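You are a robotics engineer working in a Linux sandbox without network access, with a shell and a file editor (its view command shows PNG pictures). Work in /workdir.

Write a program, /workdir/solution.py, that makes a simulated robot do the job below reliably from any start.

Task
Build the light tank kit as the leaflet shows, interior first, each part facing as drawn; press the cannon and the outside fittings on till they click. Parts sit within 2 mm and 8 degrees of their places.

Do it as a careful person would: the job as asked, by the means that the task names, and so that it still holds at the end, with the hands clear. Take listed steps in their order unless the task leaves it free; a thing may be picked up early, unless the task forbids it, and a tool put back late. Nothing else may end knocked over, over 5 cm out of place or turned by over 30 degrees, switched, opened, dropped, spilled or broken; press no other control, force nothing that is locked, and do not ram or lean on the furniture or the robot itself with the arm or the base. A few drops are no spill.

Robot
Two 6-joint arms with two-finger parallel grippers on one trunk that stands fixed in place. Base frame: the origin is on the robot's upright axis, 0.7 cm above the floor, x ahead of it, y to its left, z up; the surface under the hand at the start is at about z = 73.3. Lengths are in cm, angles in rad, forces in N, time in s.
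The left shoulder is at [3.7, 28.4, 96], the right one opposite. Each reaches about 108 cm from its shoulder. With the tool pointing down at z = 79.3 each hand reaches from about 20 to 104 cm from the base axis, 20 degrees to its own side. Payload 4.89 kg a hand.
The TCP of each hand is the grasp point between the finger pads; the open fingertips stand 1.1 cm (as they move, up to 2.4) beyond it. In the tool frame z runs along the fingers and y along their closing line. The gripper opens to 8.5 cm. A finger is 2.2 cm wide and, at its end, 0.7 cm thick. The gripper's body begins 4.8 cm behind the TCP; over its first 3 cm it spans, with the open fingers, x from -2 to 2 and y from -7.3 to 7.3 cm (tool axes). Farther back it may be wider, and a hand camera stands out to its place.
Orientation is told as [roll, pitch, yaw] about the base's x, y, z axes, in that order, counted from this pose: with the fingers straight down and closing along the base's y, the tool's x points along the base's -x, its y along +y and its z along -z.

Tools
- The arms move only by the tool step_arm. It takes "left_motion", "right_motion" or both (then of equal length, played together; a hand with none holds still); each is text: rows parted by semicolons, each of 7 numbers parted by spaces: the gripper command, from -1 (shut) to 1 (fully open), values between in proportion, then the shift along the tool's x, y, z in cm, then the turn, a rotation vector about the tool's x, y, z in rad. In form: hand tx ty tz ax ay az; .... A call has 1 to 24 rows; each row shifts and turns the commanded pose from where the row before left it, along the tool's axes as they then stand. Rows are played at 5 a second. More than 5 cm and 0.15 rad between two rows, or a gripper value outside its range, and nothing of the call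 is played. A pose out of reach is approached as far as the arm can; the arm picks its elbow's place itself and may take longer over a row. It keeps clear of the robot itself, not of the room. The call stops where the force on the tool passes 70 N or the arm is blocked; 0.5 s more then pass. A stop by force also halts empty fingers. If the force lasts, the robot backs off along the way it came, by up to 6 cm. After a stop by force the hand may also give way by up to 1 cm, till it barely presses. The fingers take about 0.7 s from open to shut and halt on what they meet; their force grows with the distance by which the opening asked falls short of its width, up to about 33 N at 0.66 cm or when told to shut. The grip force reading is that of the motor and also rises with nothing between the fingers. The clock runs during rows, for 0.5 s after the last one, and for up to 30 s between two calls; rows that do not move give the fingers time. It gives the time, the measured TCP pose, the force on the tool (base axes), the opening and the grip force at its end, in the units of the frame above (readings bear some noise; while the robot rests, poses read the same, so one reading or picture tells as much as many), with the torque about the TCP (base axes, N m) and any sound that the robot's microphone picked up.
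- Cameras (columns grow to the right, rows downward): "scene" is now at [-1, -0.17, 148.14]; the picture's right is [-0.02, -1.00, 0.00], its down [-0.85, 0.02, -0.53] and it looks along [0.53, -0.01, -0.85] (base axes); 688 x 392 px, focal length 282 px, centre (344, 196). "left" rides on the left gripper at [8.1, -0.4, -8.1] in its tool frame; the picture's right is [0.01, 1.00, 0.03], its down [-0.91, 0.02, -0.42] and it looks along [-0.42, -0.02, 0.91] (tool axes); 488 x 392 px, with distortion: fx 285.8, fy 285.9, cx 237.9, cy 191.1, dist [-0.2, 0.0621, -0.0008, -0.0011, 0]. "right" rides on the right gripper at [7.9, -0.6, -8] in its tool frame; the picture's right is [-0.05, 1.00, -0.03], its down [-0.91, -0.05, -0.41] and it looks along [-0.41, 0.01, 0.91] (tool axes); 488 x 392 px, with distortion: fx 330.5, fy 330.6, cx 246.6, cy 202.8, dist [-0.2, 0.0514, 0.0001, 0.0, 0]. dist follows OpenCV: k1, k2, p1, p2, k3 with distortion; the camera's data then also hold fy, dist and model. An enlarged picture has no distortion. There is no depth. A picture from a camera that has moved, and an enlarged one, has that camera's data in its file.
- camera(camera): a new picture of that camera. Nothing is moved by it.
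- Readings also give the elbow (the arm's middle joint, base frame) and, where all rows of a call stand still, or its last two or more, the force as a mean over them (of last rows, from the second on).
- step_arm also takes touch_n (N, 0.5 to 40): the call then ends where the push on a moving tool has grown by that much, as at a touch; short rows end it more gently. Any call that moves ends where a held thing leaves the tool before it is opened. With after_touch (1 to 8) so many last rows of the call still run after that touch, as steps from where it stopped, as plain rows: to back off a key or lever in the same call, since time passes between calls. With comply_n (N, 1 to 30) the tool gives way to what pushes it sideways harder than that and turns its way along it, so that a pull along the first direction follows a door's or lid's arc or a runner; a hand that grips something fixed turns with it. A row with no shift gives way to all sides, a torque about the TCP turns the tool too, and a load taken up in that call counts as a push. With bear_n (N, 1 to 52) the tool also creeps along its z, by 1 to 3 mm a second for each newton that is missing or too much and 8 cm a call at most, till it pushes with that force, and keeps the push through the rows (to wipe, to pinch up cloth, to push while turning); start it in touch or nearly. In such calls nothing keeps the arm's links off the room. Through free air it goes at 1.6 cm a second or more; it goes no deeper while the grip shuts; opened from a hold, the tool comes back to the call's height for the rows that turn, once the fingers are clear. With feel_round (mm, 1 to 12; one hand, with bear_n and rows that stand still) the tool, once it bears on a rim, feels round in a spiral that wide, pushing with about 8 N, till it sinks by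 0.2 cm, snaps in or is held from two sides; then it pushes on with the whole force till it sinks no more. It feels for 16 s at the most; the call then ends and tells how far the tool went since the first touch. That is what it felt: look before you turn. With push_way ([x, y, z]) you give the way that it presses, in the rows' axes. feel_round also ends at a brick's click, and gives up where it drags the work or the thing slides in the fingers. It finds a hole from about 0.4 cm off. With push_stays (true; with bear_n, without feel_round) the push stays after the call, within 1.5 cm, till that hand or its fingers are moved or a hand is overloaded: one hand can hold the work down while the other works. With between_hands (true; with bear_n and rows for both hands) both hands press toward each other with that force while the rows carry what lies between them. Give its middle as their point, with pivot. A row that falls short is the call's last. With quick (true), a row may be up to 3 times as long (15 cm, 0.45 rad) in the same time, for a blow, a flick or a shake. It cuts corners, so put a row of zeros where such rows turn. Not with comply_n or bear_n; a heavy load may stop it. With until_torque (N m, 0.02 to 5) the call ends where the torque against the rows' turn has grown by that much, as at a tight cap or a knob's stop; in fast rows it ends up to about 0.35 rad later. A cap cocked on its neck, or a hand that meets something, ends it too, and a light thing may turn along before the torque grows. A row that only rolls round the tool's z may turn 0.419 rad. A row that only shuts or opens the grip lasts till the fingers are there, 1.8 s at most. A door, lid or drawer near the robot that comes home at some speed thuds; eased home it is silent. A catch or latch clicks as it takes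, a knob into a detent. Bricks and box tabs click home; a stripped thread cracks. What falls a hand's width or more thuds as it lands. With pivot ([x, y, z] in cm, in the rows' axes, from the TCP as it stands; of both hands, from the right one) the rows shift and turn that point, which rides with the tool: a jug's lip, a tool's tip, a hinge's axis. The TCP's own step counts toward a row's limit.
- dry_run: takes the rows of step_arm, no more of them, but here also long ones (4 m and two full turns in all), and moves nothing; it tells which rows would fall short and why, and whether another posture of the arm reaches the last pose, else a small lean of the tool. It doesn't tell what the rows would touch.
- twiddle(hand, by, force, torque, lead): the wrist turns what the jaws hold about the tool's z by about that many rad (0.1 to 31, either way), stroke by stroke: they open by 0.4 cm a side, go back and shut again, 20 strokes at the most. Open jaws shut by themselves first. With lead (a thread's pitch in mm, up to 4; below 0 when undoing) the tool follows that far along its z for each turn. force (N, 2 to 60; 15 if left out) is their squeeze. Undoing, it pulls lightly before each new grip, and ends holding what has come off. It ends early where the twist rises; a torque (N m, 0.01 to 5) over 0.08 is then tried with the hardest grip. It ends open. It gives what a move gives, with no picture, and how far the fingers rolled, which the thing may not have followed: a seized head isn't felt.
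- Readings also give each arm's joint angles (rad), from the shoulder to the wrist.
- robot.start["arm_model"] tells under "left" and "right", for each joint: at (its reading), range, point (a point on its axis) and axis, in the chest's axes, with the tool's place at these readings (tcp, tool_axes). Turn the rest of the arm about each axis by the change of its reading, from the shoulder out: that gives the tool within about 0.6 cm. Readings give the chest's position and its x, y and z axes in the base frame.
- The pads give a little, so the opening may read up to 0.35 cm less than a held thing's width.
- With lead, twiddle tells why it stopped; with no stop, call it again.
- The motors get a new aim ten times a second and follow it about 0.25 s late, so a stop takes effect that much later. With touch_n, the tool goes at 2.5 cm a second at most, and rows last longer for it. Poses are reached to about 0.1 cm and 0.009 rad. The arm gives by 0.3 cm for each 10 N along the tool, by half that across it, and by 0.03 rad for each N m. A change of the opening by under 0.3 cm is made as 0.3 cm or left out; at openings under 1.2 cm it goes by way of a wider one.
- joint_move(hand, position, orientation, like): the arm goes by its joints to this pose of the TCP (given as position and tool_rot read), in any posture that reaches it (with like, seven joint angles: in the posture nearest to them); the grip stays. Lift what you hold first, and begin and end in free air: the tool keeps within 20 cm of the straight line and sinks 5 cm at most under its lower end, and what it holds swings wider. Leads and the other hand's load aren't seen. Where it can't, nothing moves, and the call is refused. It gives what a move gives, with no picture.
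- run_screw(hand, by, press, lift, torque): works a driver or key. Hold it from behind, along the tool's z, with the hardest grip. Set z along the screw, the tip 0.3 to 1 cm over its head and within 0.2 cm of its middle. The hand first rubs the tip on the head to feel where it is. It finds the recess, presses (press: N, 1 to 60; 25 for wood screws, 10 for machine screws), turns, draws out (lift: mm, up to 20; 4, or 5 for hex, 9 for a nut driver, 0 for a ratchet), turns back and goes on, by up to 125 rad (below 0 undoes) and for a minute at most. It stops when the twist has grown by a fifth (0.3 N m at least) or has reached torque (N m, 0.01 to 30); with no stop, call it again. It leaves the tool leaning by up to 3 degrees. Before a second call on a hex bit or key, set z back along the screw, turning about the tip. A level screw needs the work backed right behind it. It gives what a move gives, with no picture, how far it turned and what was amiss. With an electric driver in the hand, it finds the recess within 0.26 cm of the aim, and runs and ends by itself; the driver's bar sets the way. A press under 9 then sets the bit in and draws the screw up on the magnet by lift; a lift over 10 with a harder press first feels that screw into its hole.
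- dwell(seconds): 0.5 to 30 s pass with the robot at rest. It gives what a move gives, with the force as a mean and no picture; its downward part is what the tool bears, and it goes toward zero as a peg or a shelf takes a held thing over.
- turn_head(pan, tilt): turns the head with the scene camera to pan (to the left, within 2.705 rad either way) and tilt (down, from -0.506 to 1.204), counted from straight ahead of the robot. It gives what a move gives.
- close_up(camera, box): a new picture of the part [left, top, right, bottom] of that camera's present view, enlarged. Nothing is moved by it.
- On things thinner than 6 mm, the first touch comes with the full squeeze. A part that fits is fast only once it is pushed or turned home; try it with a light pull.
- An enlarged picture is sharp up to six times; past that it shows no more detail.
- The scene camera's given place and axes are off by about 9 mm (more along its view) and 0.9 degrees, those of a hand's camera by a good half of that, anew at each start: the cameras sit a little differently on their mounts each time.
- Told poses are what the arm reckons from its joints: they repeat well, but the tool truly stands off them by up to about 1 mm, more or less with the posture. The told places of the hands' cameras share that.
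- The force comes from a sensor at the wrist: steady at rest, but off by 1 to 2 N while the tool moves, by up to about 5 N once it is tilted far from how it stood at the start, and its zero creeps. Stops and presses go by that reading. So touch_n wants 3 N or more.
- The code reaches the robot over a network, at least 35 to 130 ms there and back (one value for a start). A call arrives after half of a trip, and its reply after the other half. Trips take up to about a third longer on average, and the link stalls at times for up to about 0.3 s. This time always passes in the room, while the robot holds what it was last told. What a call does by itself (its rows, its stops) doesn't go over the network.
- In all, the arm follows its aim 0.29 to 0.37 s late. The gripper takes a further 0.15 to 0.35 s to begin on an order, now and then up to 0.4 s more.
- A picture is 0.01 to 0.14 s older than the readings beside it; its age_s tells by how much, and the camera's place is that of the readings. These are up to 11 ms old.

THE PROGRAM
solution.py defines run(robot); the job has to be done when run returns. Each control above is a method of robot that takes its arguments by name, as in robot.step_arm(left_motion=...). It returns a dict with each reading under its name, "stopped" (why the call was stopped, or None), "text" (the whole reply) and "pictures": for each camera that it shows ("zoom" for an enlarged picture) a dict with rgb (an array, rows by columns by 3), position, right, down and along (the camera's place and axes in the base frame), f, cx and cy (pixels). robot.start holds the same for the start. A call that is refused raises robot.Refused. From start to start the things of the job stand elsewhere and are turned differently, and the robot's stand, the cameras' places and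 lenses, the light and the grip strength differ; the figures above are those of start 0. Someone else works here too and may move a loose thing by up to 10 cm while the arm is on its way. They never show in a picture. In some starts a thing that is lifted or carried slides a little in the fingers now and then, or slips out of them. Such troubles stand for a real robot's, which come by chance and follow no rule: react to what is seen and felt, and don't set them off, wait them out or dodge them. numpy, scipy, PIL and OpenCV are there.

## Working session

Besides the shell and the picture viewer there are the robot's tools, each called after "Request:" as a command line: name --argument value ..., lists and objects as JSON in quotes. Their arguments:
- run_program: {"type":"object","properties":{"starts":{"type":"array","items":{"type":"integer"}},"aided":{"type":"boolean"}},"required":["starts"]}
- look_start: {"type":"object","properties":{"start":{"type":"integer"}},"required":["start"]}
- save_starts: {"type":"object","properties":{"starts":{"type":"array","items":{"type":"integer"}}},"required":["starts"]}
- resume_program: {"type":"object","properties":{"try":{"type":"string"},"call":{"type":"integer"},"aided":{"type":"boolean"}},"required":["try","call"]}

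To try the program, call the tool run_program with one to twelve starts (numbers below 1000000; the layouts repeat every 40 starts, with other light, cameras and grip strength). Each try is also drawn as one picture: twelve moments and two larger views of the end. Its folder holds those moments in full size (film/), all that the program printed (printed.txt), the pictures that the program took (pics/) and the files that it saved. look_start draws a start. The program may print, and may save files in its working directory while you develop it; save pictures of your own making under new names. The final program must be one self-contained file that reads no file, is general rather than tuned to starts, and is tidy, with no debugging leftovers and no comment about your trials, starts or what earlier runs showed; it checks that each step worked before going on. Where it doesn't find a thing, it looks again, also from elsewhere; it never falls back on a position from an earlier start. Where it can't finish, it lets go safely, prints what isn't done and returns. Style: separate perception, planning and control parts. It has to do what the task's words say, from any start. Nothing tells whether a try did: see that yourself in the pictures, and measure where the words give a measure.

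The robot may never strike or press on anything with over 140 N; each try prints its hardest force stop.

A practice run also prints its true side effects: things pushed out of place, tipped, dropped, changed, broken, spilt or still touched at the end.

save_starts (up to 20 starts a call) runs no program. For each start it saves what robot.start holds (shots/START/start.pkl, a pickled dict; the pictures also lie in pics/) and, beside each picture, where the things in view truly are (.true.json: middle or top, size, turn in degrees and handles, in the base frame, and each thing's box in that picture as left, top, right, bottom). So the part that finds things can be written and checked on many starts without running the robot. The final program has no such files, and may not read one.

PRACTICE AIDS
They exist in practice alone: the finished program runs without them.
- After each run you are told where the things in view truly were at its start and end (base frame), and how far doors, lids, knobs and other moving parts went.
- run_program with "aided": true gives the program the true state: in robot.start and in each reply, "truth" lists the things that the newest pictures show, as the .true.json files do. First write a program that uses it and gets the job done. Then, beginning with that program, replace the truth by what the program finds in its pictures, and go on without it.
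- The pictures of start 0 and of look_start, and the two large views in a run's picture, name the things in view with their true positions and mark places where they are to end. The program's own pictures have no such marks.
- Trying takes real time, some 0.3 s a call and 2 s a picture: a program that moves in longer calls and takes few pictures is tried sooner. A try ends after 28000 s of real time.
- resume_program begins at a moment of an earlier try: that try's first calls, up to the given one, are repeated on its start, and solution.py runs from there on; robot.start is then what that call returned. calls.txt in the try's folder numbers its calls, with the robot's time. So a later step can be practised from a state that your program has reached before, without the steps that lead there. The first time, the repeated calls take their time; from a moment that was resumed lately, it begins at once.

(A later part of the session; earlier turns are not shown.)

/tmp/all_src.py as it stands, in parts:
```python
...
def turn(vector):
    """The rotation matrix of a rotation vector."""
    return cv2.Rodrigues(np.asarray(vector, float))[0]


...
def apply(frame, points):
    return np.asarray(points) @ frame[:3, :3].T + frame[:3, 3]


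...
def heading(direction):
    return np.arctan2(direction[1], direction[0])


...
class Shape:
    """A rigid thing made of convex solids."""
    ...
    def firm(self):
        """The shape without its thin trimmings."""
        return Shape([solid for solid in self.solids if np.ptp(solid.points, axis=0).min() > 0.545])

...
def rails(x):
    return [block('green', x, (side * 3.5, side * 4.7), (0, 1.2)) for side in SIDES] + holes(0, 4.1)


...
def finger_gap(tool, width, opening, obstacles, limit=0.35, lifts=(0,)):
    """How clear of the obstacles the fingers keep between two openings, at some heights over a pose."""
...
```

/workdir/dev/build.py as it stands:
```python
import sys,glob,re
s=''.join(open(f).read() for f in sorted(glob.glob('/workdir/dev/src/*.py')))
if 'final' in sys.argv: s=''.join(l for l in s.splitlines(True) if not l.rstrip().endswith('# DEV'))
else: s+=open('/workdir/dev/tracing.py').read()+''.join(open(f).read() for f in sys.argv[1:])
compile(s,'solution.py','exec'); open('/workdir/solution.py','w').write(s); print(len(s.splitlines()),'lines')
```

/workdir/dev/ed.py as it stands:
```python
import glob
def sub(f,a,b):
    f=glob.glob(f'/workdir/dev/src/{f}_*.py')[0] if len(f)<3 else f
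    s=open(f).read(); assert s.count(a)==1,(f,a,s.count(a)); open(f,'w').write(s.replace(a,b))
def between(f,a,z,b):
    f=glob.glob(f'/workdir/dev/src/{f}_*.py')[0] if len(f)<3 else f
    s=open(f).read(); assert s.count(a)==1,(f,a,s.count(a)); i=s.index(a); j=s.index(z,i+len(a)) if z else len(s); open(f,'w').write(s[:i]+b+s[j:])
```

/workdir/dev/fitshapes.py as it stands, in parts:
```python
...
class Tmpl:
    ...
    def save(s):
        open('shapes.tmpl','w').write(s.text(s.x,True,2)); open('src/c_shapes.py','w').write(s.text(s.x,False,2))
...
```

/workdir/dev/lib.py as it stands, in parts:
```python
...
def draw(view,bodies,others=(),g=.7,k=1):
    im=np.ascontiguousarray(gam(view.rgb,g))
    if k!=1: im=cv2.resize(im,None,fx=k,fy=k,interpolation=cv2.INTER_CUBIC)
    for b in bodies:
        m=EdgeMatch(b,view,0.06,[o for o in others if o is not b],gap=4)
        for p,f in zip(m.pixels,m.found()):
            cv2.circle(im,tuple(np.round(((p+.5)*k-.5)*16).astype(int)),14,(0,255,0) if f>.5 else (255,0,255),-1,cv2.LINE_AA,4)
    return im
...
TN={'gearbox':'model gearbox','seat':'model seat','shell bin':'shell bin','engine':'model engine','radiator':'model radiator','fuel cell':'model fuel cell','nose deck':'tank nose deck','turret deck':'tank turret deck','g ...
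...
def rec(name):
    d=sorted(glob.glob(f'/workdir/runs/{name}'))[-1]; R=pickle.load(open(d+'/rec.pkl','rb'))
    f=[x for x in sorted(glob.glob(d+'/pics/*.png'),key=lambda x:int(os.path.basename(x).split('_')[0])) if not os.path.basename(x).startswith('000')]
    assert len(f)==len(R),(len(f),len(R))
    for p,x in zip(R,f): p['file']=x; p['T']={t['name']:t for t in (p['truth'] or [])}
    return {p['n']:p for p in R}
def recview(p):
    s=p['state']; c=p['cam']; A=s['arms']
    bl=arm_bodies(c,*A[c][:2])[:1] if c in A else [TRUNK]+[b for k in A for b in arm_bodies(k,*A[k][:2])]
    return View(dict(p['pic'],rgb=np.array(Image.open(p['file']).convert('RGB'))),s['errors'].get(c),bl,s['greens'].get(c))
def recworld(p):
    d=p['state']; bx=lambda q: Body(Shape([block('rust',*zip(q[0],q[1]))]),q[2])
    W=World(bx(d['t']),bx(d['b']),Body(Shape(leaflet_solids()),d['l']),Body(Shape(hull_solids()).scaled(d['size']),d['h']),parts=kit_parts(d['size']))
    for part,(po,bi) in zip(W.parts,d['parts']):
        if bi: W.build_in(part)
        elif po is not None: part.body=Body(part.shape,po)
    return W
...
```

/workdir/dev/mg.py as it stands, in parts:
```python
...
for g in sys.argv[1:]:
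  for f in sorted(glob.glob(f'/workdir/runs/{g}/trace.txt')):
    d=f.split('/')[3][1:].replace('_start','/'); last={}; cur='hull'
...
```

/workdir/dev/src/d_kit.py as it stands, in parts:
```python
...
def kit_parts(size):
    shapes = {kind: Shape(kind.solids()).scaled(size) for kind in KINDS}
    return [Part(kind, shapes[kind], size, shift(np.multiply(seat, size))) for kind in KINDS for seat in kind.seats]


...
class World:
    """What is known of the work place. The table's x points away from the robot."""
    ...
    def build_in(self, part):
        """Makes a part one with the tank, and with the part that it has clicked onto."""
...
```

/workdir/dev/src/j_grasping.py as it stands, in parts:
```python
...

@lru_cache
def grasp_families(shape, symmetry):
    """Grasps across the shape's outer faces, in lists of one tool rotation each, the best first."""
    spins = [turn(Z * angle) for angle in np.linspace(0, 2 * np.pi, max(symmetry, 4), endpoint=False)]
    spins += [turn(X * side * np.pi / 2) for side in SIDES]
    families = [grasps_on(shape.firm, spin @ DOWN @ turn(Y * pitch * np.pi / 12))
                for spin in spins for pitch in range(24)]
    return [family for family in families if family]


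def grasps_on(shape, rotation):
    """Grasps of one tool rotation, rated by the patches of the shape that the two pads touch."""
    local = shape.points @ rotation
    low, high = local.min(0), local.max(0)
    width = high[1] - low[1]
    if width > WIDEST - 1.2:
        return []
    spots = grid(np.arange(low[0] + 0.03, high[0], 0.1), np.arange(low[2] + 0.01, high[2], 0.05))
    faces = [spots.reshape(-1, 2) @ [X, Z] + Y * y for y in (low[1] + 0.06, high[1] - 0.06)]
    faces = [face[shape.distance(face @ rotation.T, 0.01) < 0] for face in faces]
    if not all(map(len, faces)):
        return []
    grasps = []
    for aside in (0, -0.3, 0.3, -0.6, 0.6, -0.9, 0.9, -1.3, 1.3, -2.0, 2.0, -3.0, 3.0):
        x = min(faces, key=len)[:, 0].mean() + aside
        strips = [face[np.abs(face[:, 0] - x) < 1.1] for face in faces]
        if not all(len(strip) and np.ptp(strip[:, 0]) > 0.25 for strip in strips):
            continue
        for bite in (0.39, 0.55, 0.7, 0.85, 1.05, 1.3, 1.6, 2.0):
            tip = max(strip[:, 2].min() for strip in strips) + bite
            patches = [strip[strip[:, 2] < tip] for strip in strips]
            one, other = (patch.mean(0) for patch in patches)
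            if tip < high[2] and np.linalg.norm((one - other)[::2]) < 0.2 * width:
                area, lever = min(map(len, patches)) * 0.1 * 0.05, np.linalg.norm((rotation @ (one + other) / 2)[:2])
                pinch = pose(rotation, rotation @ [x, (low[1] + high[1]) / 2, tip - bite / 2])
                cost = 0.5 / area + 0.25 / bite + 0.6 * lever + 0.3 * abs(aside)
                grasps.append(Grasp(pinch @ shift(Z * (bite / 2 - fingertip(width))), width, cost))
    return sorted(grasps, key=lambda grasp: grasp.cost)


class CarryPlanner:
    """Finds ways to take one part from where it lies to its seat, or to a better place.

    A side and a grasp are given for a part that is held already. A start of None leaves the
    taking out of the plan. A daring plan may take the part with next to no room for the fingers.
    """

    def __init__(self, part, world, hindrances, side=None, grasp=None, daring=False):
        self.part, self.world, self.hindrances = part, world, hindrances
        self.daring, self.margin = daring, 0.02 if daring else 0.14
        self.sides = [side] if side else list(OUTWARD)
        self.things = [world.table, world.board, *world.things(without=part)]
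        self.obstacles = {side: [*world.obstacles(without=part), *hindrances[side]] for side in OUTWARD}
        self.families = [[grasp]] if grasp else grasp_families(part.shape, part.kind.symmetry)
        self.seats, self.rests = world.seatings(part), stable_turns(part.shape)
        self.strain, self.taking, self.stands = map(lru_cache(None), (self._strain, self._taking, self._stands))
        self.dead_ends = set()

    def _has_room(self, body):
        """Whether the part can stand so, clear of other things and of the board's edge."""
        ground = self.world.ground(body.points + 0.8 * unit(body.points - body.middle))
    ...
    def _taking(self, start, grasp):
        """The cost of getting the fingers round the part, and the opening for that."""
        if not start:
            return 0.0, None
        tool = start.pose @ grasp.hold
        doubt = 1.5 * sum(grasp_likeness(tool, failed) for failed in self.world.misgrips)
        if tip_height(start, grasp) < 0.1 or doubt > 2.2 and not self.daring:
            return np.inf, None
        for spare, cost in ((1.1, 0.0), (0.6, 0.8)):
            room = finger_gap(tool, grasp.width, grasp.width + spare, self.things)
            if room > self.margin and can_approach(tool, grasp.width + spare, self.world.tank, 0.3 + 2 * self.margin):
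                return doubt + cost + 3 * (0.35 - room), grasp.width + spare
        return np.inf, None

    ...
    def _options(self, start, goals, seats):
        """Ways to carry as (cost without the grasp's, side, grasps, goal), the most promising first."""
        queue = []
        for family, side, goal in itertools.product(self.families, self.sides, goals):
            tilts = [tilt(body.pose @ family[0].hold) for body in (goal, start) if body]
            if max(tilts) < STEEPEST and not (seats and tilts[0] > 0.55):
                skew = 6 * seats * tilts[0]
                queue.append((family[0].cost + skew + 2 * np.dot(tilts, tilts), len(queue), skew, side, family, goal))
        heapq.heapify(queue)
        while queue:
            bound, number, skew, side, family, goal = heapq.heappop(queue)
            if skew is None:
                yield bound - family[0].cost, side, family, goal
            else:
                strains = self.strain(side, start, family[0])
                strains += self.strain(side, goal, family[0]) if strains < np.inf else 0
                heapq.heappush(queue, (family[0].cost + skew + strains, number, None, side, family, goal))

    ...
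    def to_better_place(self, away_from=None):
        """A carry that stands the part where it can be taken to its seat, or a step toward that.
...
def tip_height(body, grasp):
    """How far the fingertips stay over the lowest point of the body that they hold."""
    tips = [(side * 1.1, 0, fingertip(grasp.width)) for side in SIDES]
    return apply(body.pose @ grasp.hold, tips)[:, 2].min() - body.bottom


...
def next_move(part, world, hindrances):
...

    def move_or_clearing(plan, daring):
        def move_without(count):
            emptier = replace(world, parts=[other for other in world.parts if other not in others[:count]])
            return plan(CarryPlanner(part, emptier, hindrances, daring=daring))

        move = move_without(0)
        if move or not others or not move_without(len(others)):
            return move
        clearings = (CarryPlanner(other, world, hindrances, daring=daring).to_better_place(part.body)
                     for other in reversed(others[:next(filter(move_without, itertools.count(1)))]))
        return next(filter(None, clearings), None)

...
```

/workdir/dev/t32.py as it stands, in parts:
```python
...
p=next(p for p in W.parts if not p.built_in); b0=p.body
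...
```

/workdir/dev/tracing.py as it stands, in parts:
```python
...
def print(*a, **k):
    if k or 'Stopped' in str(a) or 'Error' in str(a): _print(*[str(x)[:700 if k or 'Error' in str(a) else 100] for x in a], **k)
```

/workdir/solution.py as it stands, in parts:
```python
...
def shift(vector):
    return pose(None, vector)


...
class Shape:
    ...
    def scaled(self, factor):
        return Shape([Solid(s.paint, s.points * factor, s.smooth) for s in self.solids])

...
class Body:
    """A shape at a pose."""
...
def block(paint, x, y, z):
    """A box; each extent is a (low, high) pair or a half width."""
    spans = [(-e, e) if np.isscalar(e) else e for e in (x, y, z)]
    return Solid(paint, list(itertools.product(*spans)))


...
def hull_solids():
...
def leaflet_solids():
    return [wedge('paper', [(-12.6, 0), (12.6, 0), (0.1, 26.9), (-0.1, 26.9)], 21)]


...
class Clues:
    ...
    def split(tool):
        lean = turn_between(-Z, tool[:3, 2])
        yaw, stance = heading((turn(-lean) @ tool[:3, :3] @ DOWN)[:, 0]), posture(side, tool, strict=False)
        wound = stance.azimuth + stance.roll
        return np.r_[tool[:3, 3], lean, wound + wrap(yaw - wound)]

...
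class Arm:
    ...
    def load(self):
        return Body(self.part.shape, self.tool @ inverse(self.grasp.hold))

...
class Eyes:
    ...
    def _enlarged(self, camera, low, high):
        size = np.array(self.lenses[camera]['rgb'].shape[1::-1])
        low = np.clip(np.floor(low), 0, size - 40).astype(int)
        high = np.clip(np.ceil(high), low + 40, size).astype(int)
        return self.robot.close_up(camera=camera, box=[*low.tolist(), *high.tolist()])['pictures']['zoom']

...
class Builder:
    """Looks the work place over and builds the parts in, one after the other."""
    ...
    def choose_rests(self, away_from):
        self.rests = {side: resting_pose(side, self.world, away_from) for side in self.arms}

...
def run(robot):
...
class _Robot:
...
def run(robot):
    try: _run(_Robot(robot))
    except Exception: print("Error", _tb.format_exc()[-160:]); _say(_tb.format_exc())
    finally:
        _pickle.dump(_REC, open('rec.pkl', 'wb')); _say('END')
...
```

```bash
cd /workdir/dev && cat t32.py; cat > t63.py <<'E'
from lib import *
R=rec(sys.argv[1]); ns=[int(x) for x in sys.argv[3:]]
W=recworld(R[int(sys.argv[2])])
ims=[]
for n in ns:
    v=recview(R[n]); bs=[p.body for p in W.parts if p.body and not p.built_in]
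    ims.append(cv2.resize(draw(v,bs+[W.board],[W.tank]),(488,392)))
print({k:(t['centre'],t['yaw'],t['tilt']) for k,t in R[ns[0]]['T'].items() if 'exhaust' in k or 'hull' in k})
while len(ims)%2: ims.append(ims[0]*0)
Image.fromarray(np.vstack([np.hstack(ims[i:i+2]) for i in range(0,len(ims),2)])).save('v/a.png')
E
python t63.py 035_start95 134 128 129 130 131
```

```text
from lib import *
import time
R=rec(sys.argv[1]); W=recworld(R[int(sys.argv[2])]); other={'left':'right','right':'left'}
p=next(p for p in W.parts if not p.built_in); b0=p.body
for k in range(4):
    rest={k:resting_pose(k,W,p.body.middle) for k in OUTWARD}; H={k:arm_bodies(other[k],rest[other[k]],8.5) for k in OUTWARD}
    t=time.time(); c=next_move(p,W,H); print('%.1fs'%(time.time()-t),end=' ')
    if not c: print('none'); break
    if isinstance(c,Drag): print('drag',c.side,c.tool[:3,2],c.way); p.body=p.body.moved(shift(c.way)); continue
    print(c.part.kind.name,c.side,c.cost,c.seats,c.goal.middle)
    if c.seats: break
    c.part.body=c.goal; c.part.moves+=1
im=np.full((700,900,3),255,np.uint8); f=lambda q: np.int32(np.column_stack([450-6*q[:,1],850-6*q[:,0]]))
for b in [W.table,W.board,b0,*W.things()]: cv2.polylines(im,[cv2.convexHull(f(b.points))],True,(255,0,0) if b is p.body else (0,0,255) if b is b0 else (0,0,0))
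Image.fromarray(im[100:700,60:840]).save('v/a.png')
{'tank lower hull': ([48.1, -0.1, 76.6], -157.0, 0), 'tank exhaust deck': ([66.3, 0.2, 74.9], 1.0, 167)}
```

View /workdir/dev/v/a.png

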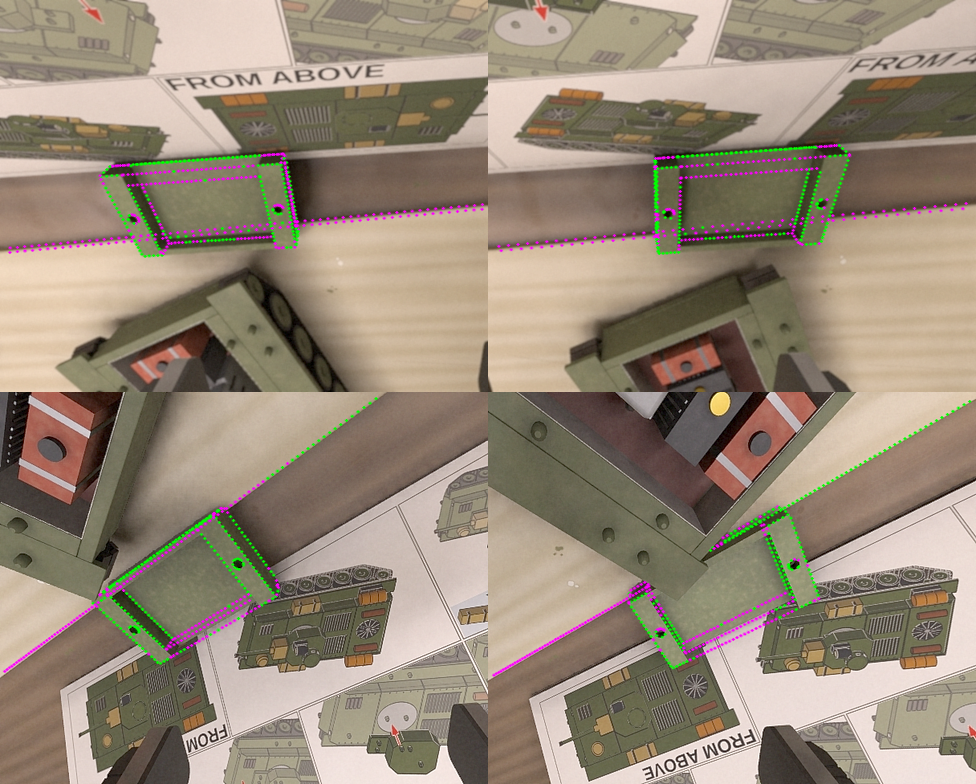

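```bash
cd /workdir/dev && sed -n '/^class Solid/,/^def gap/p' src/a_geometry.py | grep -v '^\s*$' | sed -n 1,150p; sed -n '/^def deck_solids/,/^def turret_solids/p' src/c_shapes.py | grep -v '^\s*$'
```

```text
class Solid:
    """A convex piece in one paint: the hull of some points. Smooth ones show only sharp creases."""
    def __init__(self, paint, points, smooth=False):
        self.paint, self.smooth = paint, smooth
        self.points = np.asarray(points, float)
    def moved(self, frame):
        return Solid(self.paint, apply(frame, self.points), self.smooth)
    def at(self, x=0.0, y=0.0, z=0.0):
        return self.moved(shift([x, y, z]))
    def facets(self):
        """Face planes, and edges as (point, point, face, face)."""
        hull = ConvexHull(self.points)
        same = np.abs(hull.equations[:, None] - hull.equations[None]).max(2) < 1e-5
        firsts, face = np.unique(same.argmax(1), return_inverse=True)
        edges = [(corners[k - 1], corners[k - 2], face[i], face[j])
                 for i, corners in enumerate(hull.simplices)
                 for k, j in enumerate(hull.neighbors[i]) if face[i] < face[j]]
        return hull.equations[firsts], np.array(edges)
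class Shape:
    """A rigid thing made of convex solids."""
    CREASE, SHARP_CREASE = np.cos(np.radians([25, 62]))
    def __init__(self, solids):
        self.solids, self.paints = solids, [solid.paint for solid in solids]
        self.planes, edges, normals, limits, count = [], [], [], [], 0
        for solid in solids:
            planes, solid_edges = solid.facets()
            self.planes.append(planes)
            edges.append(solid_edges[:, :2] + count)
            normals.append(planes[solid_edges[:, 2:], :3])
            limits += [self.SHARP_CREASE if solid.smooth else self.CREASE] * len(solid_edges)
            count += len(solid.points)
        self.points = np.vstack([solid.points for solid in solids])
        self.edges = np.vstack(edges)
        self.edge_normals = np.vstack(normals)
        self.creased = (self.edge_normals[:, 0] * self.edge_normals[:, 1]).sum(1) < limits
        self.bounds = np.array([[solid.points.min(0), solid.points.max(0)] for solid in solids])
        self.low, self.high = self.points.min(0), self.points.max(0)
        self.middle = (self.low + self.high) / 2
        self.radius = np.linalg.norm(self.high - self.low) / 2
    def scaled(self, factor):
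        return Shape([Solid(s.paint, s.points * factor, s.smooth) for s in self.solids])
    @cached_property
    def firm(self):
        """The shape without its thin trimmings."""
        return Shape([solid for solid in self.solids if np.ptp(solid.points, axis=0).min() > 0.545])
    @cached_property
    def skeleton(self):
        """Points along its edges, a few millimetres apart."""
        return thinned(np.vstack([beads(a, b, 0.3) for a, b in self.points[self.edges]]), 0.4)
    @cached_property
    def underneath(self):
        """Points in the free room under whatever juts out from it."""
        points = thinned(np.vstack([self.skeleton - Z * drop for drop in np.arange(0, self.high[2], 0.4)]), 0.4)
        points = points[points[:, 2] > 0]
        return points[self.distance(points, 0.6) > 0.5]
    @cached_property
    def centre_of_mass(self):
        volumes = [ConvexHull(solid.points).volume for solid in self.solids]
        return np.average(self.bounds.mean(1), axis=0, weights=volumes)
    def cast(self, eye, rays):
        """For unit rays from the eye: distance to the first hit, its solid (or -1) and normal."""
        distance = np.full(len(rays), np.inf)
        solid = np.full(len(rays), -1)
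        normal = np.zeros((len(rays), 3))
        middles = self.bounds.mean(1) - eye
        radii = np.linalg.norm(self.bounds[:, 1] - self.bounds[:, 0], axis=1) / 2
        near = (middles @ rays.T) ** 2 > ((middles ** 2).sum(1) - radii ** 2)[:, None]
        for index in np.flatnonzero(near.any(1)):
            planes, which = self.planes[index], np.flatnonzero(near[index])
            slope = planes[:, :3] @ rays[which].T + 1e-12
            along = -(planes[:, :3] @ eye + planes[:, 3])[:, None] / slope
            entries = np.where(slope < 0, along, -np.inf)
            enter = entries.max(0)
            leave = np.where(slope > 0, along, np.inf).min(0)
            hit = (enter < leave) & (enter > 0) & (enter < distance[which])
            which = which[hit]
            distance[which], solid[which] = enter[hit], index
            normal[which] = planes[entries[:, hit].argmax(0), :3]
        return distance, solid, normal
    def distance(self, points, limit):
        """How far the points are from the shape at least, up to a limit; below 0 inside it."""
        result = np.full(len(points), float(limit))
        near = (points.max(0) > self.bounds[:, 0] - limit) & (points.min(0) < self.bounds[:, 1] + limit)
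        for index in np.flatnonzero(near.all(1)):
            from_box = np.linalg.norm(points - np.clip(points, *self.bounds[index]), axis=1)
            planes, which = self.planes[index], from_box < limit
            outside = (points[which] @ planes[:, :3].T + planes[:, 3]).max(1)
            outside = np.where(outside > 0, np.maximum(outside, from_box[which]), outside)
            result[which] = np.minimum(result[which], outside)
        return result
    def outline(self, eye, spacing, aside, wanted=None):
        """Points on the edges that show from the eye, their directions and how plainly they show.
        An edge shows if the surfaces a little aside of it differ in paint, slope or depth;
        crowded edges count for less.
        """
        start, end = self.points[self.edges[:, 0]], self.points[self.edges[:, 1]]
        facing = np.einsum('efk,ek->ef', self.edge_normals, eye - start) > 0
        shown = np.flatnonzero((facing[:, 0] != facing[:, 1]) | (self.creased & facing.all(1)))
        start, span = start[shown], (end - start)[shown]
        length = np.linalg.norm(np.cross(span, unit(start - eye)), axis=1)
        ends = np.cumsum(length)
        stops = np.arange(spacing / 2, ends[-1], spacing)
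        edge = np.searchsorted(ends, stops)
        share = 1 - (ends[edge] - stops) / length[edge]
        points, tangents = start[edge] + share[:, None] * span[edge], unit(span[edge])
        if wanted:
            chosen = wanted(points)
            points, tangents = points[chosen], tangents[chosen]
        across = unit(np.cross(tangents, points - eye)) * aside
        rays = unit(np.vstack([points, points + across, points - across]) - eye)
        depth, solid, normal = (a.reshape(3, len(points), *a.shape[1:]) for a in self.cast(eye, rays))
        depth = np.minimum(depth, 1e4)
        paint = np.array([self.paints.index(p) for p in self.paints] + [-1])[solid]
        plain = np.select([paint[1] != paint[2], (normal[1] * normal[2]).sum(1) < self.CREASE,
                           np.abs(depth[1] - depth[2]) > 0.3 + 8 * aside], [1.0, 0.6, 0.3], 0.0)
        keep = (plain > 0) & (depth[0] > np.linalg.norm(points - eye, axis=1) - 0.03)
        keep &= solid[1:].max(0) >= 0
        _, cell, crowd = np.unique(np.floor(points[keep]) @ [1, 100, 10000], return_inverse=True, return_counts=True)
        return points[keep], tangents[keep], plain[keep] / np.maximum(crowd[cell] * min(spacing, 1) / 2, 1)
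@dataclass(eq=False)
class Body:
    """A shape at a pose."""
    shape: Shape
    pose: np.ndarray
    @cached_property
    def middle(self):
        return apply(self.pose, self.shape.middle)
    @cached_property
    def points(self):
        return apply(self.pose, self.shape.points)
    @cached_property
    def skeleton(self):
        return apply(self.pose, self.shape.skeleton)
    @property
    def bottom(self):
        return self.points[:, 2].min()
    @property
    def top(self):
        return self.points[:, 2].max()
    @property
    def upright(self):
        return self.pose[2, 2] > 0.8
    def moved(self, motion):
        return Body(self.shape, motion @ self.pose)
    def cast(self, eye, rays):
        return self.shape.cast(apply(inverse(self.pose), eye), rays @ self.pose[:3, :3])
    def hides(self, eye, points):
        """Which of the points it hides from the eye."""
        reach = np.linalg.norm(points - eye, axis=1)
        return self.cast(eye, unit(points - eye))[0] < reach - 0.05
```

```bash
cd /workdir/dev && cat > e20.py <<'E'
from ed import *
sub('j','''def grasps_on(shape, rotation):''','''@lru_cache
def feature_families(shape):
    """Grasps across what stands out from the shape, such as a deck's rails."""
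    return [family for solid in shape.firm.solids for family in grasp_families(Shape([solid]), 4)
            if family[0].width < np.ptp(shape.firm.points @ family[0].hold[:3, 1]) - 0.5]


def grasps_on(shape, rotation):''')
sub('j','''    A side and a grasp are given for a part that is held already. A start of None leaves the
    taking out of the plan. A daring plan may take the part with next to no room for the fingers.
    """

    def __init__(self, part, world, hindrances, side=None, grasp=None, daring=False):
        self.part, self.world, self.hindrances = part, world, hindrances
        self.daring, self.margin = daring, 0.02 if daring else 0.14
''','''    A side and a grasp are given for a part that is held already. A start of None leaves the
    taking out of the plan. A part that is hemmed in may be fetched out by one of its features,
    and in a daring plan with next to no room for the fingers.
    """

    def __init__(self, part, world, hindrances, side=None, grasp=None, hemmed_in=False, daring=False):
        self.part, self.world, self.hindrances = part, world, hindrances
        self.daring, self.margin = daring, 0.02 if daring else 0.14
        self.features = feature_families(part.shape) if hemmed_in else []
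''')
sub('j','''        if tip_height(start, grasp) < 0.1 or doubt > 2.2 and not self.daring:
            return np.inf, None
''','''        if tip_height(start, grasp) < 0.1 or doubt > 2.2 and not self.daring \\
                or self.features and finger_gap(tool, grasp.width + 0.4, grasp.width + 1.1, [start]) < 0.1:
            return np.inf, None
''')
sub('j','''        queue = []
        for family, side, goal in itertools.product(self.families, self.sides, goals):''','''        queue, families = [], self.families + self.features * (start is self.part.body and not seats)
        for family, side, goal in itertools.product(families, self.sides, goals):''')
between('j','''    def move_or_clearing(plan, daring):''',None,'''    def move_or_clearing(plan, **manner):
        def move_without(count):
            emptier = replace(world, parts=[other for other in world.parts if other not in others[:count]])
            return plan(CarryPlanner(part, emptier, hindrances, **manner))

        move = move_without(0)
        if move or not others or not move_without(len(others)):
            return move
        clearings = (CarryPlanner(other, world, hindrances, **manner).to_better_place(part.body)
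                     for other in reversed(others[:next(filter(move_without, itertools.count(1)))]))
        return next(filter(None, clearings), None)

    return (move_or_clearing(carry) or move_or_clearing(carry, hemmed_in=True) or move_or_clearing(CarryPlanner.drag)
            or move_or_clearing(carry, hemmed_in=True, daring=True))


''')
E
python e20.py; tail -5 src/j_grasping.py | cat -A | cut -c1-60 | tail -4; sed -i "s/print(c.part.kind.name,c.side,c.cost,c.seats,c.goal.middle)/print(c.part.kind.name,c.side,c.cost,c.seats,c.goal.middle,'w',c.grasp.width,c.grasp.hold[:3,3],c.grasp.hold[:3,2],'up',c.goal.pose[2,:3])/" t32.py; python t32.py 035_start95 133
```

```text
    return (move_or_clearing(carry) or move_or_clearing(carr
            or move_or_clearing(carry, hemmed_in=True, darin
$
$
37.7s exhaust deck right 3.683569951881172 False [ 57.362 -14.643  75.24 ] w 1.263709198714209 [-0.605 -4.318 -1.61 ] [0.259 0.    0.966] up [-0.  0. -1.]
5.5s exhaust deck right 4.3007535352064545 False [ 57.362 -14.643  78.844] w 5.581382294321095 [0.    0.766 0.08 ] [-0.    -0.707  0.707] up [0. 1. 0.]
1.5s exhaust deck right 4.500368560343622 False [ 55.398 -15.713  75.24 ] w 5.581382294321095 [0.    0.442 2.633] [-0.    -0.5   -0.866] up [0. 0. 1.]
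1.1s exhaust deck right 2.237812192751484 True [56.676  3.524 79.875] w 5.581382294321094 [0.    0.068 2.931] [ 0.  0. -1.] up [-0.002 -0.003  1.   ]
```

```bash
cd /workdir/dev && sed -n '/^class Part/,/^def /p' src/d_kit.py | head -40; sed -n '/^def recworld/,/^def recpano/p' lib.py | tail -6; cat > mkresume.py <<'E'
# python mkresume.py RUN n [parts to build]: builds solution.py that goes on from picture n of RUN; prints the call number
import sys,glob,subprocess,re
d=sorted(glob.glob('/workdir/runs/'+sys.argv[1]))[-1]; n=int(sys.argv[2]); count=int(sys.argv[3]) if len(sys.argv)>3 else 99
calls=[l.split() for l in open(d+'/calls.txt')]
print('call',[c[0] for c in calls if c[3] in('camera','close_up')][n-1])
tips=re.findall(r'-?\d+\.\d+',[l for l in open(d+'/trace.txt') if 'TIPS' in l][-1].split('TIPS')[1].replace('float64',''))
import pickle,base64
st=base64.b64encode(pickle.dumps(pickle.load(open(d+'/rec.pkl','rb'))[n-1]['state']))
open('/tmp/x_resume.py','w').write(f'''
def _bearings(self):
    d=_pickle.loads(__import__('base64').b64decode({st})); bx=lambda q: Body(Shape([block('rust',*zip(q[0],q[1]))]),q[2])
    W=World(bx(d['t']),bx(d['b']),Body(Shape(leaflet_solids()),d['l']),Body(Shape(hull_solids()).scaled(d['size']),d['h']),parts=kit_parts(d['size']))
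    self.world=W
    for part,(po,bi) in zip(W.parts,d['parts']):
        if bi: W.build_in(part)
        elif po is not None: part.body=Body(part.shape,po)
    self.eyes.errors,self.eyes.greens=d['errors'],d['greens']
    for a,t in zip(self.arms.values(),{[float(t) for t in tips]}): a.tip_error=shift(Z*t); a.asked_opening=a.opening
    self.choose_rests(W.tank.middle)
    goal=sum(p.built_in for p in W.parts)+{count}; old=World.next_part
    World.next_part=lambda w: old(w) if sum(p.built_in for p in w.parts)<goal else None
Builder.get_bearings=_bearings
_init=_Robot.__init__
def _i(s,r):
    _init(s,r); s.start=dict(r.dwell(seconds=0.5),pictures={{c:r.camera(camera=c)['pictures'][c] for c in ('scene','left','right')}})
    _REC.extend([dict(n=-k,cam='scene',pic=None,state=None,truth=None,where=[]) for k in (1,2,3)])
_Robot.__init__=_i
''')
subprocess.run(['python','build.py','/tmp/x_resume.py'])
E
python mkresume.py 035_start95 131 1
```

```text
class Part:
    kind: Kind
    shape: Shape
    size: float           # over its nominal size
    seat: np.ndarray      # its pose in the hull's frame once it is built in
    body: Body = None     # where it lies loose, if that is known
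    faced: bool = True    # whether it is known which way it faces
    tries: int = 0
    troubled: bool = False
    moves: int = 0        # how often it has been set down somewhere else
    lost_at: np.ndarray = None                     # where it left the fingers, till it is seen again
    looks: list = field(default_factory=list)      # from where it has been looked at
    mirages: list = field(default_factory=list)    # where it seemed to be, but wasn't
    fitted: list = field(default_factory=list)     # the tank's solids that come off with it

    @property
    def built_in(self):
        return bool(self.fitted)


def kit_parts(size):
    W=World(bx(d['t']),bx(d['b']),Body(Shape(leaflet_solids()),d['l']),Body(Shape(hull_solids()).scaled(d['size']),d['h']),parts=kit_parts(d['size']))
    for part,(po,bi) in zip(W.parts,d['parts']):
        if bi: W.build_in(part)
        elif po is not None: part.body=Body(part.shape,po)
    return W
def recpano(R,which=1):
2758 lines
call 326
```

Request:
resume_program --try "035_start95" --call 326 --aided true

```text
start 95: the program ran to its end; ended at 1006 s after 97 calls; force stops 0; side effects: none; picture: runs/036_start95/film.png
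truly, at the start (base frame, cm): tank lower hull middle [48.1, -0.1, 76.6], turned -157.0 degrees; model gearbox middle [58.5, 30.4, 75.7], turned 59.0 degrees; model seat middle [32.1, 37.2, 75.9], turned -174.0 degrees; shell bin middle [38.2, -23.7, 75.9], turned 179.0 degrees; model engine middle [63.4, -28.0, 75.8], turned -24.0 degrees; model radiator middle [58.6, 36.9, 75.8], turned -95.0 degrees; model fuel cell middle [32.0, -14.1, 74.9], turned -166.0 degrees; tank nose deck middle [49.0, 33.8, 75.2], turned -77.0 degrees; tank turret deck middle [48.8, 24.6, 75.2], turned 81.0 degrees; tank grille deck middle [47.7, -32.4, 74.9], turned -33.0 degrees; tank exhaust deck middle [49.5, -19.8, 75.3], turned 41.0 degrees; tank turret middle [39.3, -42.4, 74.8], turned -85.0 degrees; model cannon middle [39.4, 20.9, 74.9], turned 122.0 degrees; tank cupola middle [31.1, 17.7, 73.9], turned -165.0 degrees; model searchlight middle [60.9, -36.7, 74.2], turned 82.0 degrees; round tank hatch middle [45.8, 18.1, 74.6], turned -10.0 degrees
truly, at the end (base frame, cm): tank lower hull middle [48.1, -0.1, 76.6], turned -157.0 degrees; model engine middle [52.0, 1.6, 77.5], turned 23.0 degrees; model radiator middle [55.5, 3.1, 77.5], turned -157.0 degrees; model fuel cell middle [57.4, 3.9, 77.4], turned -158.0 degrees; tank nose deck middle [40.3, -3.3, 79.9], turned -157.0 degrees; tank turret deck middle [46.0, -0.9, 79.9], turned -157.0 degrees; tank grille deck middle [47.7, -32.4, 74.9], turned -33.0 degrees; tank exhaust deck middle [56.7, 3.5, 79.9], turned -157.0 degrees; tank turret middle [39.3, -42.4, 74.8], turned -85.0 degrees; model cannon middle [39.4, 20.9, 74.9], turned 122.0 degrees; tank cupola middle [31.1, 17.7, 73.9], turned -165.0 degrees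; model searchlight middle [60.9, -36.7, 74.2], turned 82.0 degrees; round tank hatch middle [45.8, 18.1, 74.6], turned -10.0 degrees; model locker middle [56.9, 24.0, 74.8], turned 99.0 degrees; model fuel drum middle [39.6, -15.0, 74.9], turned 142.0 degrees; model locker middle [56.7, -38.2, 73.9], turned -100.0 degrees
```

```bash
cd /workdir/dev; cut -c1-190 ../runs/036_start95/trace.txt | grep -v "stopped in row" | head -50
```

```text
[ 476 p0] BUILT gearbox rss103/107
[ 476 p0] BUILT seat rss104/107
[ 476 p0] BUILT shell bin rss104/107
[ 476 p0] BUILT engine rss104/107
[ 476 p0] BUILT radiator rss104/107
[ 476 p0] BUILT fuel cell rss104/107
[ 476 p0] BUILT nose deck rss104/107
[ 476 p0] BUILT turret deck rss105/107
[ 505 p12]  seen1 cannon 0.75; grille deck 0.68; crate 0.77; hatch 0.87; drum 0.76; crate 0.69; drum 0.65; cupola 0.67; turret 0.62; exhaust deck 0.47; searchlight 0.59 | unseen []
[ 526 p14]  seen2 exhaust deck 0.40 [66.   0.2 74.6] t173 | unseen []
[ 541 p16]  seen4 exhaust deck 0.43 [66.2  0.2 74.8] t166 | unseen []
[ 555 p16]  STRAY exhaust deck 0.43 (array([66.2,  0.2, 74.8]), array([ 0.23, -0.02, -0.97]))
[ 591 p16] CARRY exhaust deck right c3.7 t2/14 Y z0.76 w1.26 f0.00 o1.1 MOVE [ 57.36 -14.64  75.24]
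[ 606 p17]   pre 0.44 [-0.05 -0.01  0.01] [-0.4  0.1 -0.8]deg
[ 610 p17]   held 1.23 [-0.04  0.    0.04] [0. 0. 0.]deg
[ 619 p17]   let go at [ 6.49 17.02 -1.87] [149.5 -99.9   0.2]deg 1.2 []
[ 626 p19]  seen2 exhaust deck 0.62 [ 57.2 -14.6  75.3] t178 | unseen []
[ 632 p21]  seen4 exhaust deck 0.64 [ 57.2 -14.6  75.3] t179 | unseen []
[ 637 p21] CARRY exhaust deck right c3.8 t45/45 X z1.49 w5.58 f0.00 o1.1 MOVE [ 57.36 -14.64  78.84]
[ 644 p22]   pre 0.56 [-0.03 -0.02 -0.  ] [0.  0.1 0.2]deg
[ 647 p22]   held 5.60 [0.05 0.   0.01] [0. 0. 0.]deg
[ 658 p22]   let go at [ 6.8  18.27  0.43] [ 89.1 -17.6 -17.6]deg 5.6 []
[ 666 p24]  seen2 exhaust deck 0.63 [ 57.4 -14.7  78.8] t90 | unseen []
[ 672 p26]  seen4 exhaust deck 0.55 [ 57.4 -14.6  78.8] t90 | unseen []
[ 673 p26] CARRY exhaust deck right c4.5 t60/30 X z0.91 w5.58 f0.00 o1.1 MOVE [ 55.4  -15.71  75.24]
[ 677 p27]   pre 0.67 [-0.06 -0.   -0.09] [-0.1  0.2 -0. ]deg
[ 680 p27]   held 5.60 [ 0.04  0.   -0.08] [0. 0. 0.]deg
[ 688 p27]   let go at [ 8.64 17.22 -4.54] [ 0.  -0.  22.6]deg 5.6 []
[ 695 p29]  seen2 exhaust deck 0.65 [ 55.5 -15.7  75.3] t0 | unseen []
[ 696 p29] CARRY exhaust deck right c2.2 t0/0 X z0.94 w5.58 f0.00 o1.1 SEAT
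[ 699 p30]   pre 0.78 [0.07 0.   0.  ] [-0.2 -0.1  0.1]deg
[ 702 p30]   held 5.60 [-0.03 -0.    0.02] [0. 0. 0.]deg
[ 706 p31]   load 0.64 [ 0.04 -0.04  0.  ] [ 0.2 -0.1 -0.2]deg*
[ 706 p31]   tank 0.55 [-0.   -0.11  0.07] [-0.1  0.   0.2]deg
[ 709 p32]   load 0.68 [-0.  0. -0.] [ 0.1 -0.1  0.1]deg*
[ 709 p32]   tank 0.56 [-0.01  0.01 -0.04] [-0.1 -0.  -0.2]deg
[ 713 p32]   let go at [0.02 0.04 0.03] [ 0.5 -0.1  0. ]deg 5.6 [7.2]
[ 716 p33]   seated 0.77 [-0.02  0.05 -0.  ] [ 0.  -0.1 -0. ]deg* | 0.78 [-0.01  0.05 -0.01] [ 0.1 -0.2 -0. ]deg
[ 716 p33] BUILT exhaust deck rss244/256
[ 723 p35]  REVIEW  [] nose dec 0.69; turret d 0.82; exhaust  0.77;
[ 726 p35] END
```

```bash
cd /workdir/dev; cat > seg.py <<'E'
import sys,glob,re
d=sorted(glob.glob('/workdir/runs/'+sys.argv[1]))[-1]; a,b=int(sys.argv[2]),int(sys.argv[3])
for l in open(d+'/trace.txt'):
    m=re.match(r'\[ *\d+ p(\d+)\] *(.*)',l)
    if m and a<=int(m[1])<=b and not (len(sys.argv)>4 and re.search(sys.argv[4],l)):
        s=re.sub(r'stopped in row (\d+) \(\w+ hand\): changed by as much as was asked; the comm\w*','touch',m[2]); s=re.sub(r' +',' ',s).replace('array','').replace(' | unseen []','')
        print(m[1],s[:150])
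E
python seg.py 035_start89 124 164 ' tank | load |seen1'; python seg.py 035_start92 42 54 ' tank '
```

```text
125 left touch [81.77 12.01 88.04] [1.4, -0.2, 0.4] 1.44
125 left push [81.8 12.02 88.04] [1.1, 0.4, 6.1] 1.44
125 left push [81.84 12.02 88.03] [0.9, 0.8, 11.1] 1.44
125 left push [81.84 12.02 88.01] [1.3, 1.0, 14.3] 1.44
125 left push [81.86 12.01 88. ] [1.1, 1.0, 16.1] 1.44
125 left push [81.89 12.02 87.98] [1.4, 1.4, 17.9] 1.44
125 left push [81.95 12.01 87.95] [1.2, 1.0, 17.9] 1.44
125 left push [82.04 12.02 87.8 ] [1.5, 0.4, 18.4] 1.44
125 left push [82.04 12.04 87.62] [0.5, 1.0, 8.4] 1.44
125 left bear3 [82. 12.02 87.63] [1.0, 0.1, 4.2] 1.44
125 left push [82.02 12.03 87.62] [0.4, 0.6, 7.5] 1.44
125 left push [82.08 12.04 87.61] [0.9, 1.1, 12.6] 1.44
125 left push [82.15 12.06 87.61] [1.3, 1.5, 17.8] 1.44
125 left push [82.27 12.05 87.58] [1.8, 1.7, 22.6] 1.44
125 left push [82.3 12.06 87.56] [1.5, 2.3, 27.5] 1.44
125 left push [82.38 12.09 87.55] [1.3, 2.5, 32.4] 1.44
125 left push [82.36 12.11 87.55] [1.7, 0.6, 36.1] 1.44
125 left push [82.36 12.12 87.54] [1.0, 0.4, 41.2] 1.44
125 left push [82.39 12.12 87.52] [0.6, 1.0, 46.3] 1.44
125 left push [82.46 12.13 87.49] [0.5, 1.4, 51.7] 1.44
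125 left push [82.5 12.14 87.47] [-0.1, 1.4, 53.1] 1.44
125 left push [82.49 12.13 87.47] [1.1, 1.1, 53.7] 1.44
125 left push [82.49 12.13 87.47] [1.1, 1.5, 54.9] 1.44
125 left push [82.61 12.13 87.44] [-1.8, 1.8, 35.4] 1.44
125 left bear3 [82.51 12.11 87.5 ] [1.5, 0.0, 3.4] 1.44
125 let go at [-0.03 -0.78 0.02] [ 0. -0.1 -0.1]deg 1.44 [3.04]
126 seated NOT 0.34 [ 0.04 -0.02 0. ] [-0. -0. 2.]deg | 0.75 [ 0. -0.08 0.1 ] [-14.4 0. -0.4]deg*
126 TOUCH searchlight ('left', ([81.75, 11.79, 89.2 ]), np.float64(0.0))
126 left touch [81.72 11.72 89.31] [0.4, 0.5, 1.8] 0.0
126 left push [81.74 11.72 89.3 ] [-0.3, 1.0, 6.3] 0.0
126 left push [81.8 11.75 89.32] [-0.9, 1.4, 11.7] 0.0
126 left push [81.78 11.74 89.31] [-1.0, 1.6, 16.9] 0.0
126 left push [81.77 11.75 89.3 ] [-1.0, 0.0, 21.9] 0.0
126 left push [81.78 11.76 89.29] [-1.2, -0.2, 27.4] 0.0
126 left push [81.82 11.77 89.28] [-1.5, 0.3, 32.6] 0.0
126 left push snap [81.87 11.77 89.27] [-1.8, 0.7, 38.1] 0.0
126 left push [81.98 11.76 89.3 ] [-1.9, 2.0, 22.5] 0.0
126 left bear3 [81.89 11.75 89.32] [0.4, -0.1, 3.3] 0.0
126 TOPPRESS True
126 BUILT searchlight rss328/336
128 REVIEW [] nose dec 0.67; exhaust 0.75; grille d 0.75; turret 0.59;
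130 seen2 cupola 0.79 [67.2 6.6 75.9] t0
130 CARRY cupola left c1.7 t0/0 X z0.40 w2.88 f0.00 o1.1 SEAT
131 pre 0.73 [ 0.03 -0. 0. ] [-0. 0. -0.6]deg
131 held 2.88 [-0.01 -0. -0.01] [0. 0. 0.]deg
133 left touch snap [79.53 8.81 87.39] [0.8, 0.4, 0.8] 2.88
133 left push [79.52 8.81 87.39] [0.7, 0.4, 0.4] 2.88
133 left bear3 [79.52 8.81 87.38] [0.8, 0.5, 2.9] 2.88
133 let go at [-0. 0.02 -0.12] [ 0.1 -0. -0.2]deg 2.88 [4.48]
134 seated 0.63 [-0.03 0.06 -0. ] [ 0. 0. -0.1]deg* | 0.58 [-0.03 0.04 0.08] [-8.4 -1. -0.5]deg
134 BUILT cupola rss332/365
136 seen2 hatch 0.63 [57.2 23.7 74.9] t0
136 CARRY hatch left c1.9 t0/0 X z0.33 w2.24 f0.00 o1.1 SEAT
137 pre 0.88 [ 0.01 -0.04 0. ] [-0. 0. -0.7]deg
137 left touch [57.2 23.79 77.43] [1.4, -0.3, 1.4] 3.35
137 SETBACK the fingers did not get hold of it
146 seen2 hatch 0.69 [57.1 23.7 74.9] t0
148 REVIEW [] nose dec 0.65; exhaust 0.74; grille d 0.74; turret 0.56;
148 CARRY hatch left c2.3 t0/0 Y z0.33 w2.24 f0.00 o1.1 SEAT
149 pre 0.83 [-0.05 -0.1 0. ] [ 0. 0. -0.5]deg
149 left touch [57.19 23.75 77.43] [0.8, 0.3, 0.9] 3.35
149 SETBACK the fingers did not get hold of it
158 seen2 hatch 0.74 [57.1 23.7 74.9] t0
160 REVIEW [] nose dec 0.65; exhaust 0.70; grille d 0.73; turret 0.59;
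160 CARRY hatch left c3.0 t0/0 Y z0.33 w2.24 f0.00 o1.1 SEAT
161 pre 0.88 [-0.05 -0.09 0. ] [-0. 0. -0.4]deg
161 held 2.20 [-0.05 0. -0.06] [0. 0. 0.]deg
163 left touch snap [75.42 16.49 84.55] [1.2, -0.4, 1.8] 2.2
163 left push [75.41 16.5 84.55] [4.2, -0.2, 0.5] 2.2
163 left bear3 [75.4 16.49 84.55] [3.9, 0.0, 2.5] 2.2
163 let go at [ 0.01 -0.04 -0.12] [-0.4 0.1 30.1]deg 2.2 [3.8]
164 seated NOT 0.65 [ 0.04 0.07 -0. ] [-0. 0. 0.]deg | 0.87 [-0.05 -0.17 -0.34] [-6.9 1.7 1.8]deg*
164 BUILT hatch rss355/375
42 pre 0.56 [-0.03 0.04 0. ] [-0. -0.1 0.2]deg
42 held 2.60 [-0.01 0. 0.01] [0. 0. 0.]deg
43 load 0.66 [ 0.02 -0.04 -0. ] [ 0.1 0. -0.4]deg*
44 load 0.58 [-0.03 -0.02 -0. ] [ 0. 0. -0.1]deg*
44 left touch [56.31 0.95 80.14] [-0.3, 0.4, 1.3] 2.6
44 let go at [-0.03 -0. -0.06] [0.2 0.3 0.2]deg 2.6 [3.]
45 seated NOT 0.32 [ 0.07 -0. -0. ] [0. 0. 0.1]deg | 0.42 [-0.17 -0.01 -0.15] [ 0.3 3.9 -0.5]deg*
47 seen2 seat 0.40 [56.3 1. 78.8] t0
49 seen4 seat 0.42 [56.3 1. 78.8] t0
49 STRAY seat 0.42 (([56.3, 1. , 78.8]), ([ 0. , -0.01, 1. ]))
51 REVIEW [] 
51 BUILT seat rss197/292
53 REVIEW [] 
```

```bash
cd /workdir/dev && cat > chk.py <<'E'
# last true pose of each part after it was built in, against its seat
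from lib import *
TN2={v:k for k,v in TN.items()}
for g in sys.argv[1:]:
  for d in sorted(glob.glob('/workdir/runs/'+g)):
    try: R=pickle.load(open(d+'/rec.pkl','rb'))
    except Exception: continue
    R=[p for p in R if p['state'] and p['state']['parts'] and p['truth']]
    if not R: continue
    parts=kit_parts(R[-1]['state']['size']); last={}
    for p in R:
        T=p['truth']; h=[t for t in T if t['name']=='tank lower hull']
        if not h: continue
        H=p['state']['h']
        for k,(part,(_,bi)) in enumerate(zip(parts,p['state']['parts'])):
            c=[t for t in T if t['name']==TN[part.kind.name]]
            if not bi or not c: continue
            want=apply(part.seat,part.shape.middle)
            Rz=turn(Z*heading(H[:3,0])); hm=Shape(hull_solids()).middle*R[-1]['state']['size'] if 'hm' not in dir() else hm
            e=min(((np.array(t['centre'])-h[0]['centre'])@Rz+hm-want for t in c),key=np.linalg.norm)
            t=min(c,key=lambda t:np.linalg.norm((np.array(t['centre'])-h[0]['centre'])@Rz+hm-want))
            if np.linalg.norm(e)>4 and part.kind.name in('crate','drum'): continue
            per=360/part.kind.symmetry if part.kind.name!='hatch' else 1e-3
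            last[k]=(part.kind.name,e,(t['yaw']-h[0]['yaw']+per/2)%per-per/2,t['tilt'])
    del hm
    print(os.path.basename(d),len(last),'; '.join('%s %s yaw%.0f tilt%d'%(n,e.round(2),y,t) for n,e,y,t in last.values() if np.abs(e[:2]).max()>.24 or abs(y)>3 or t>3))
E
python chk.py '028*' '030*' '035*' '026*' '025*' '024*'
```

```text
028_start65 15 
028_start67 12 
028_start68 15 
028_start69 16 
028_start71 15 
028_start72 15 
028_start73 15 
028_start74 16 
028_start75 15 
028_start76 15 
028_start77 15 
028_start78 15 
030_start40 17 
030_start41 16 
030_start42 15 
030_start43 16 
030_start44 17 
030_start67 15 
030_start69 16 
030_start74 17 
030_start79 16 
035_start88 15 
035_start89 16 searchlight [-0.1   0.26  0.06] yaw0 tilt13
035_start90 15 
035_start91 15 
035_start92 15 
035_start93 15 cupola [-0.06 -0.04 -0.05] yaw-4 tilt0
035_start94 15 
035_start95 8 
026_start31 15 turret [-0.02  1.73  0.36] yaw-8 tilt12; cannon [-0.04  0.71  0.32] yaw-9 tilt12; searchlight [-0.17  2.21  0.65] yaw-9 tilt12; cupola [0.24 2.42 0.11] yaw-8 tilt12
026_start32 9 
026_start33 16 
026_start34 6 
026_start35 4 
026_start37 16 
```

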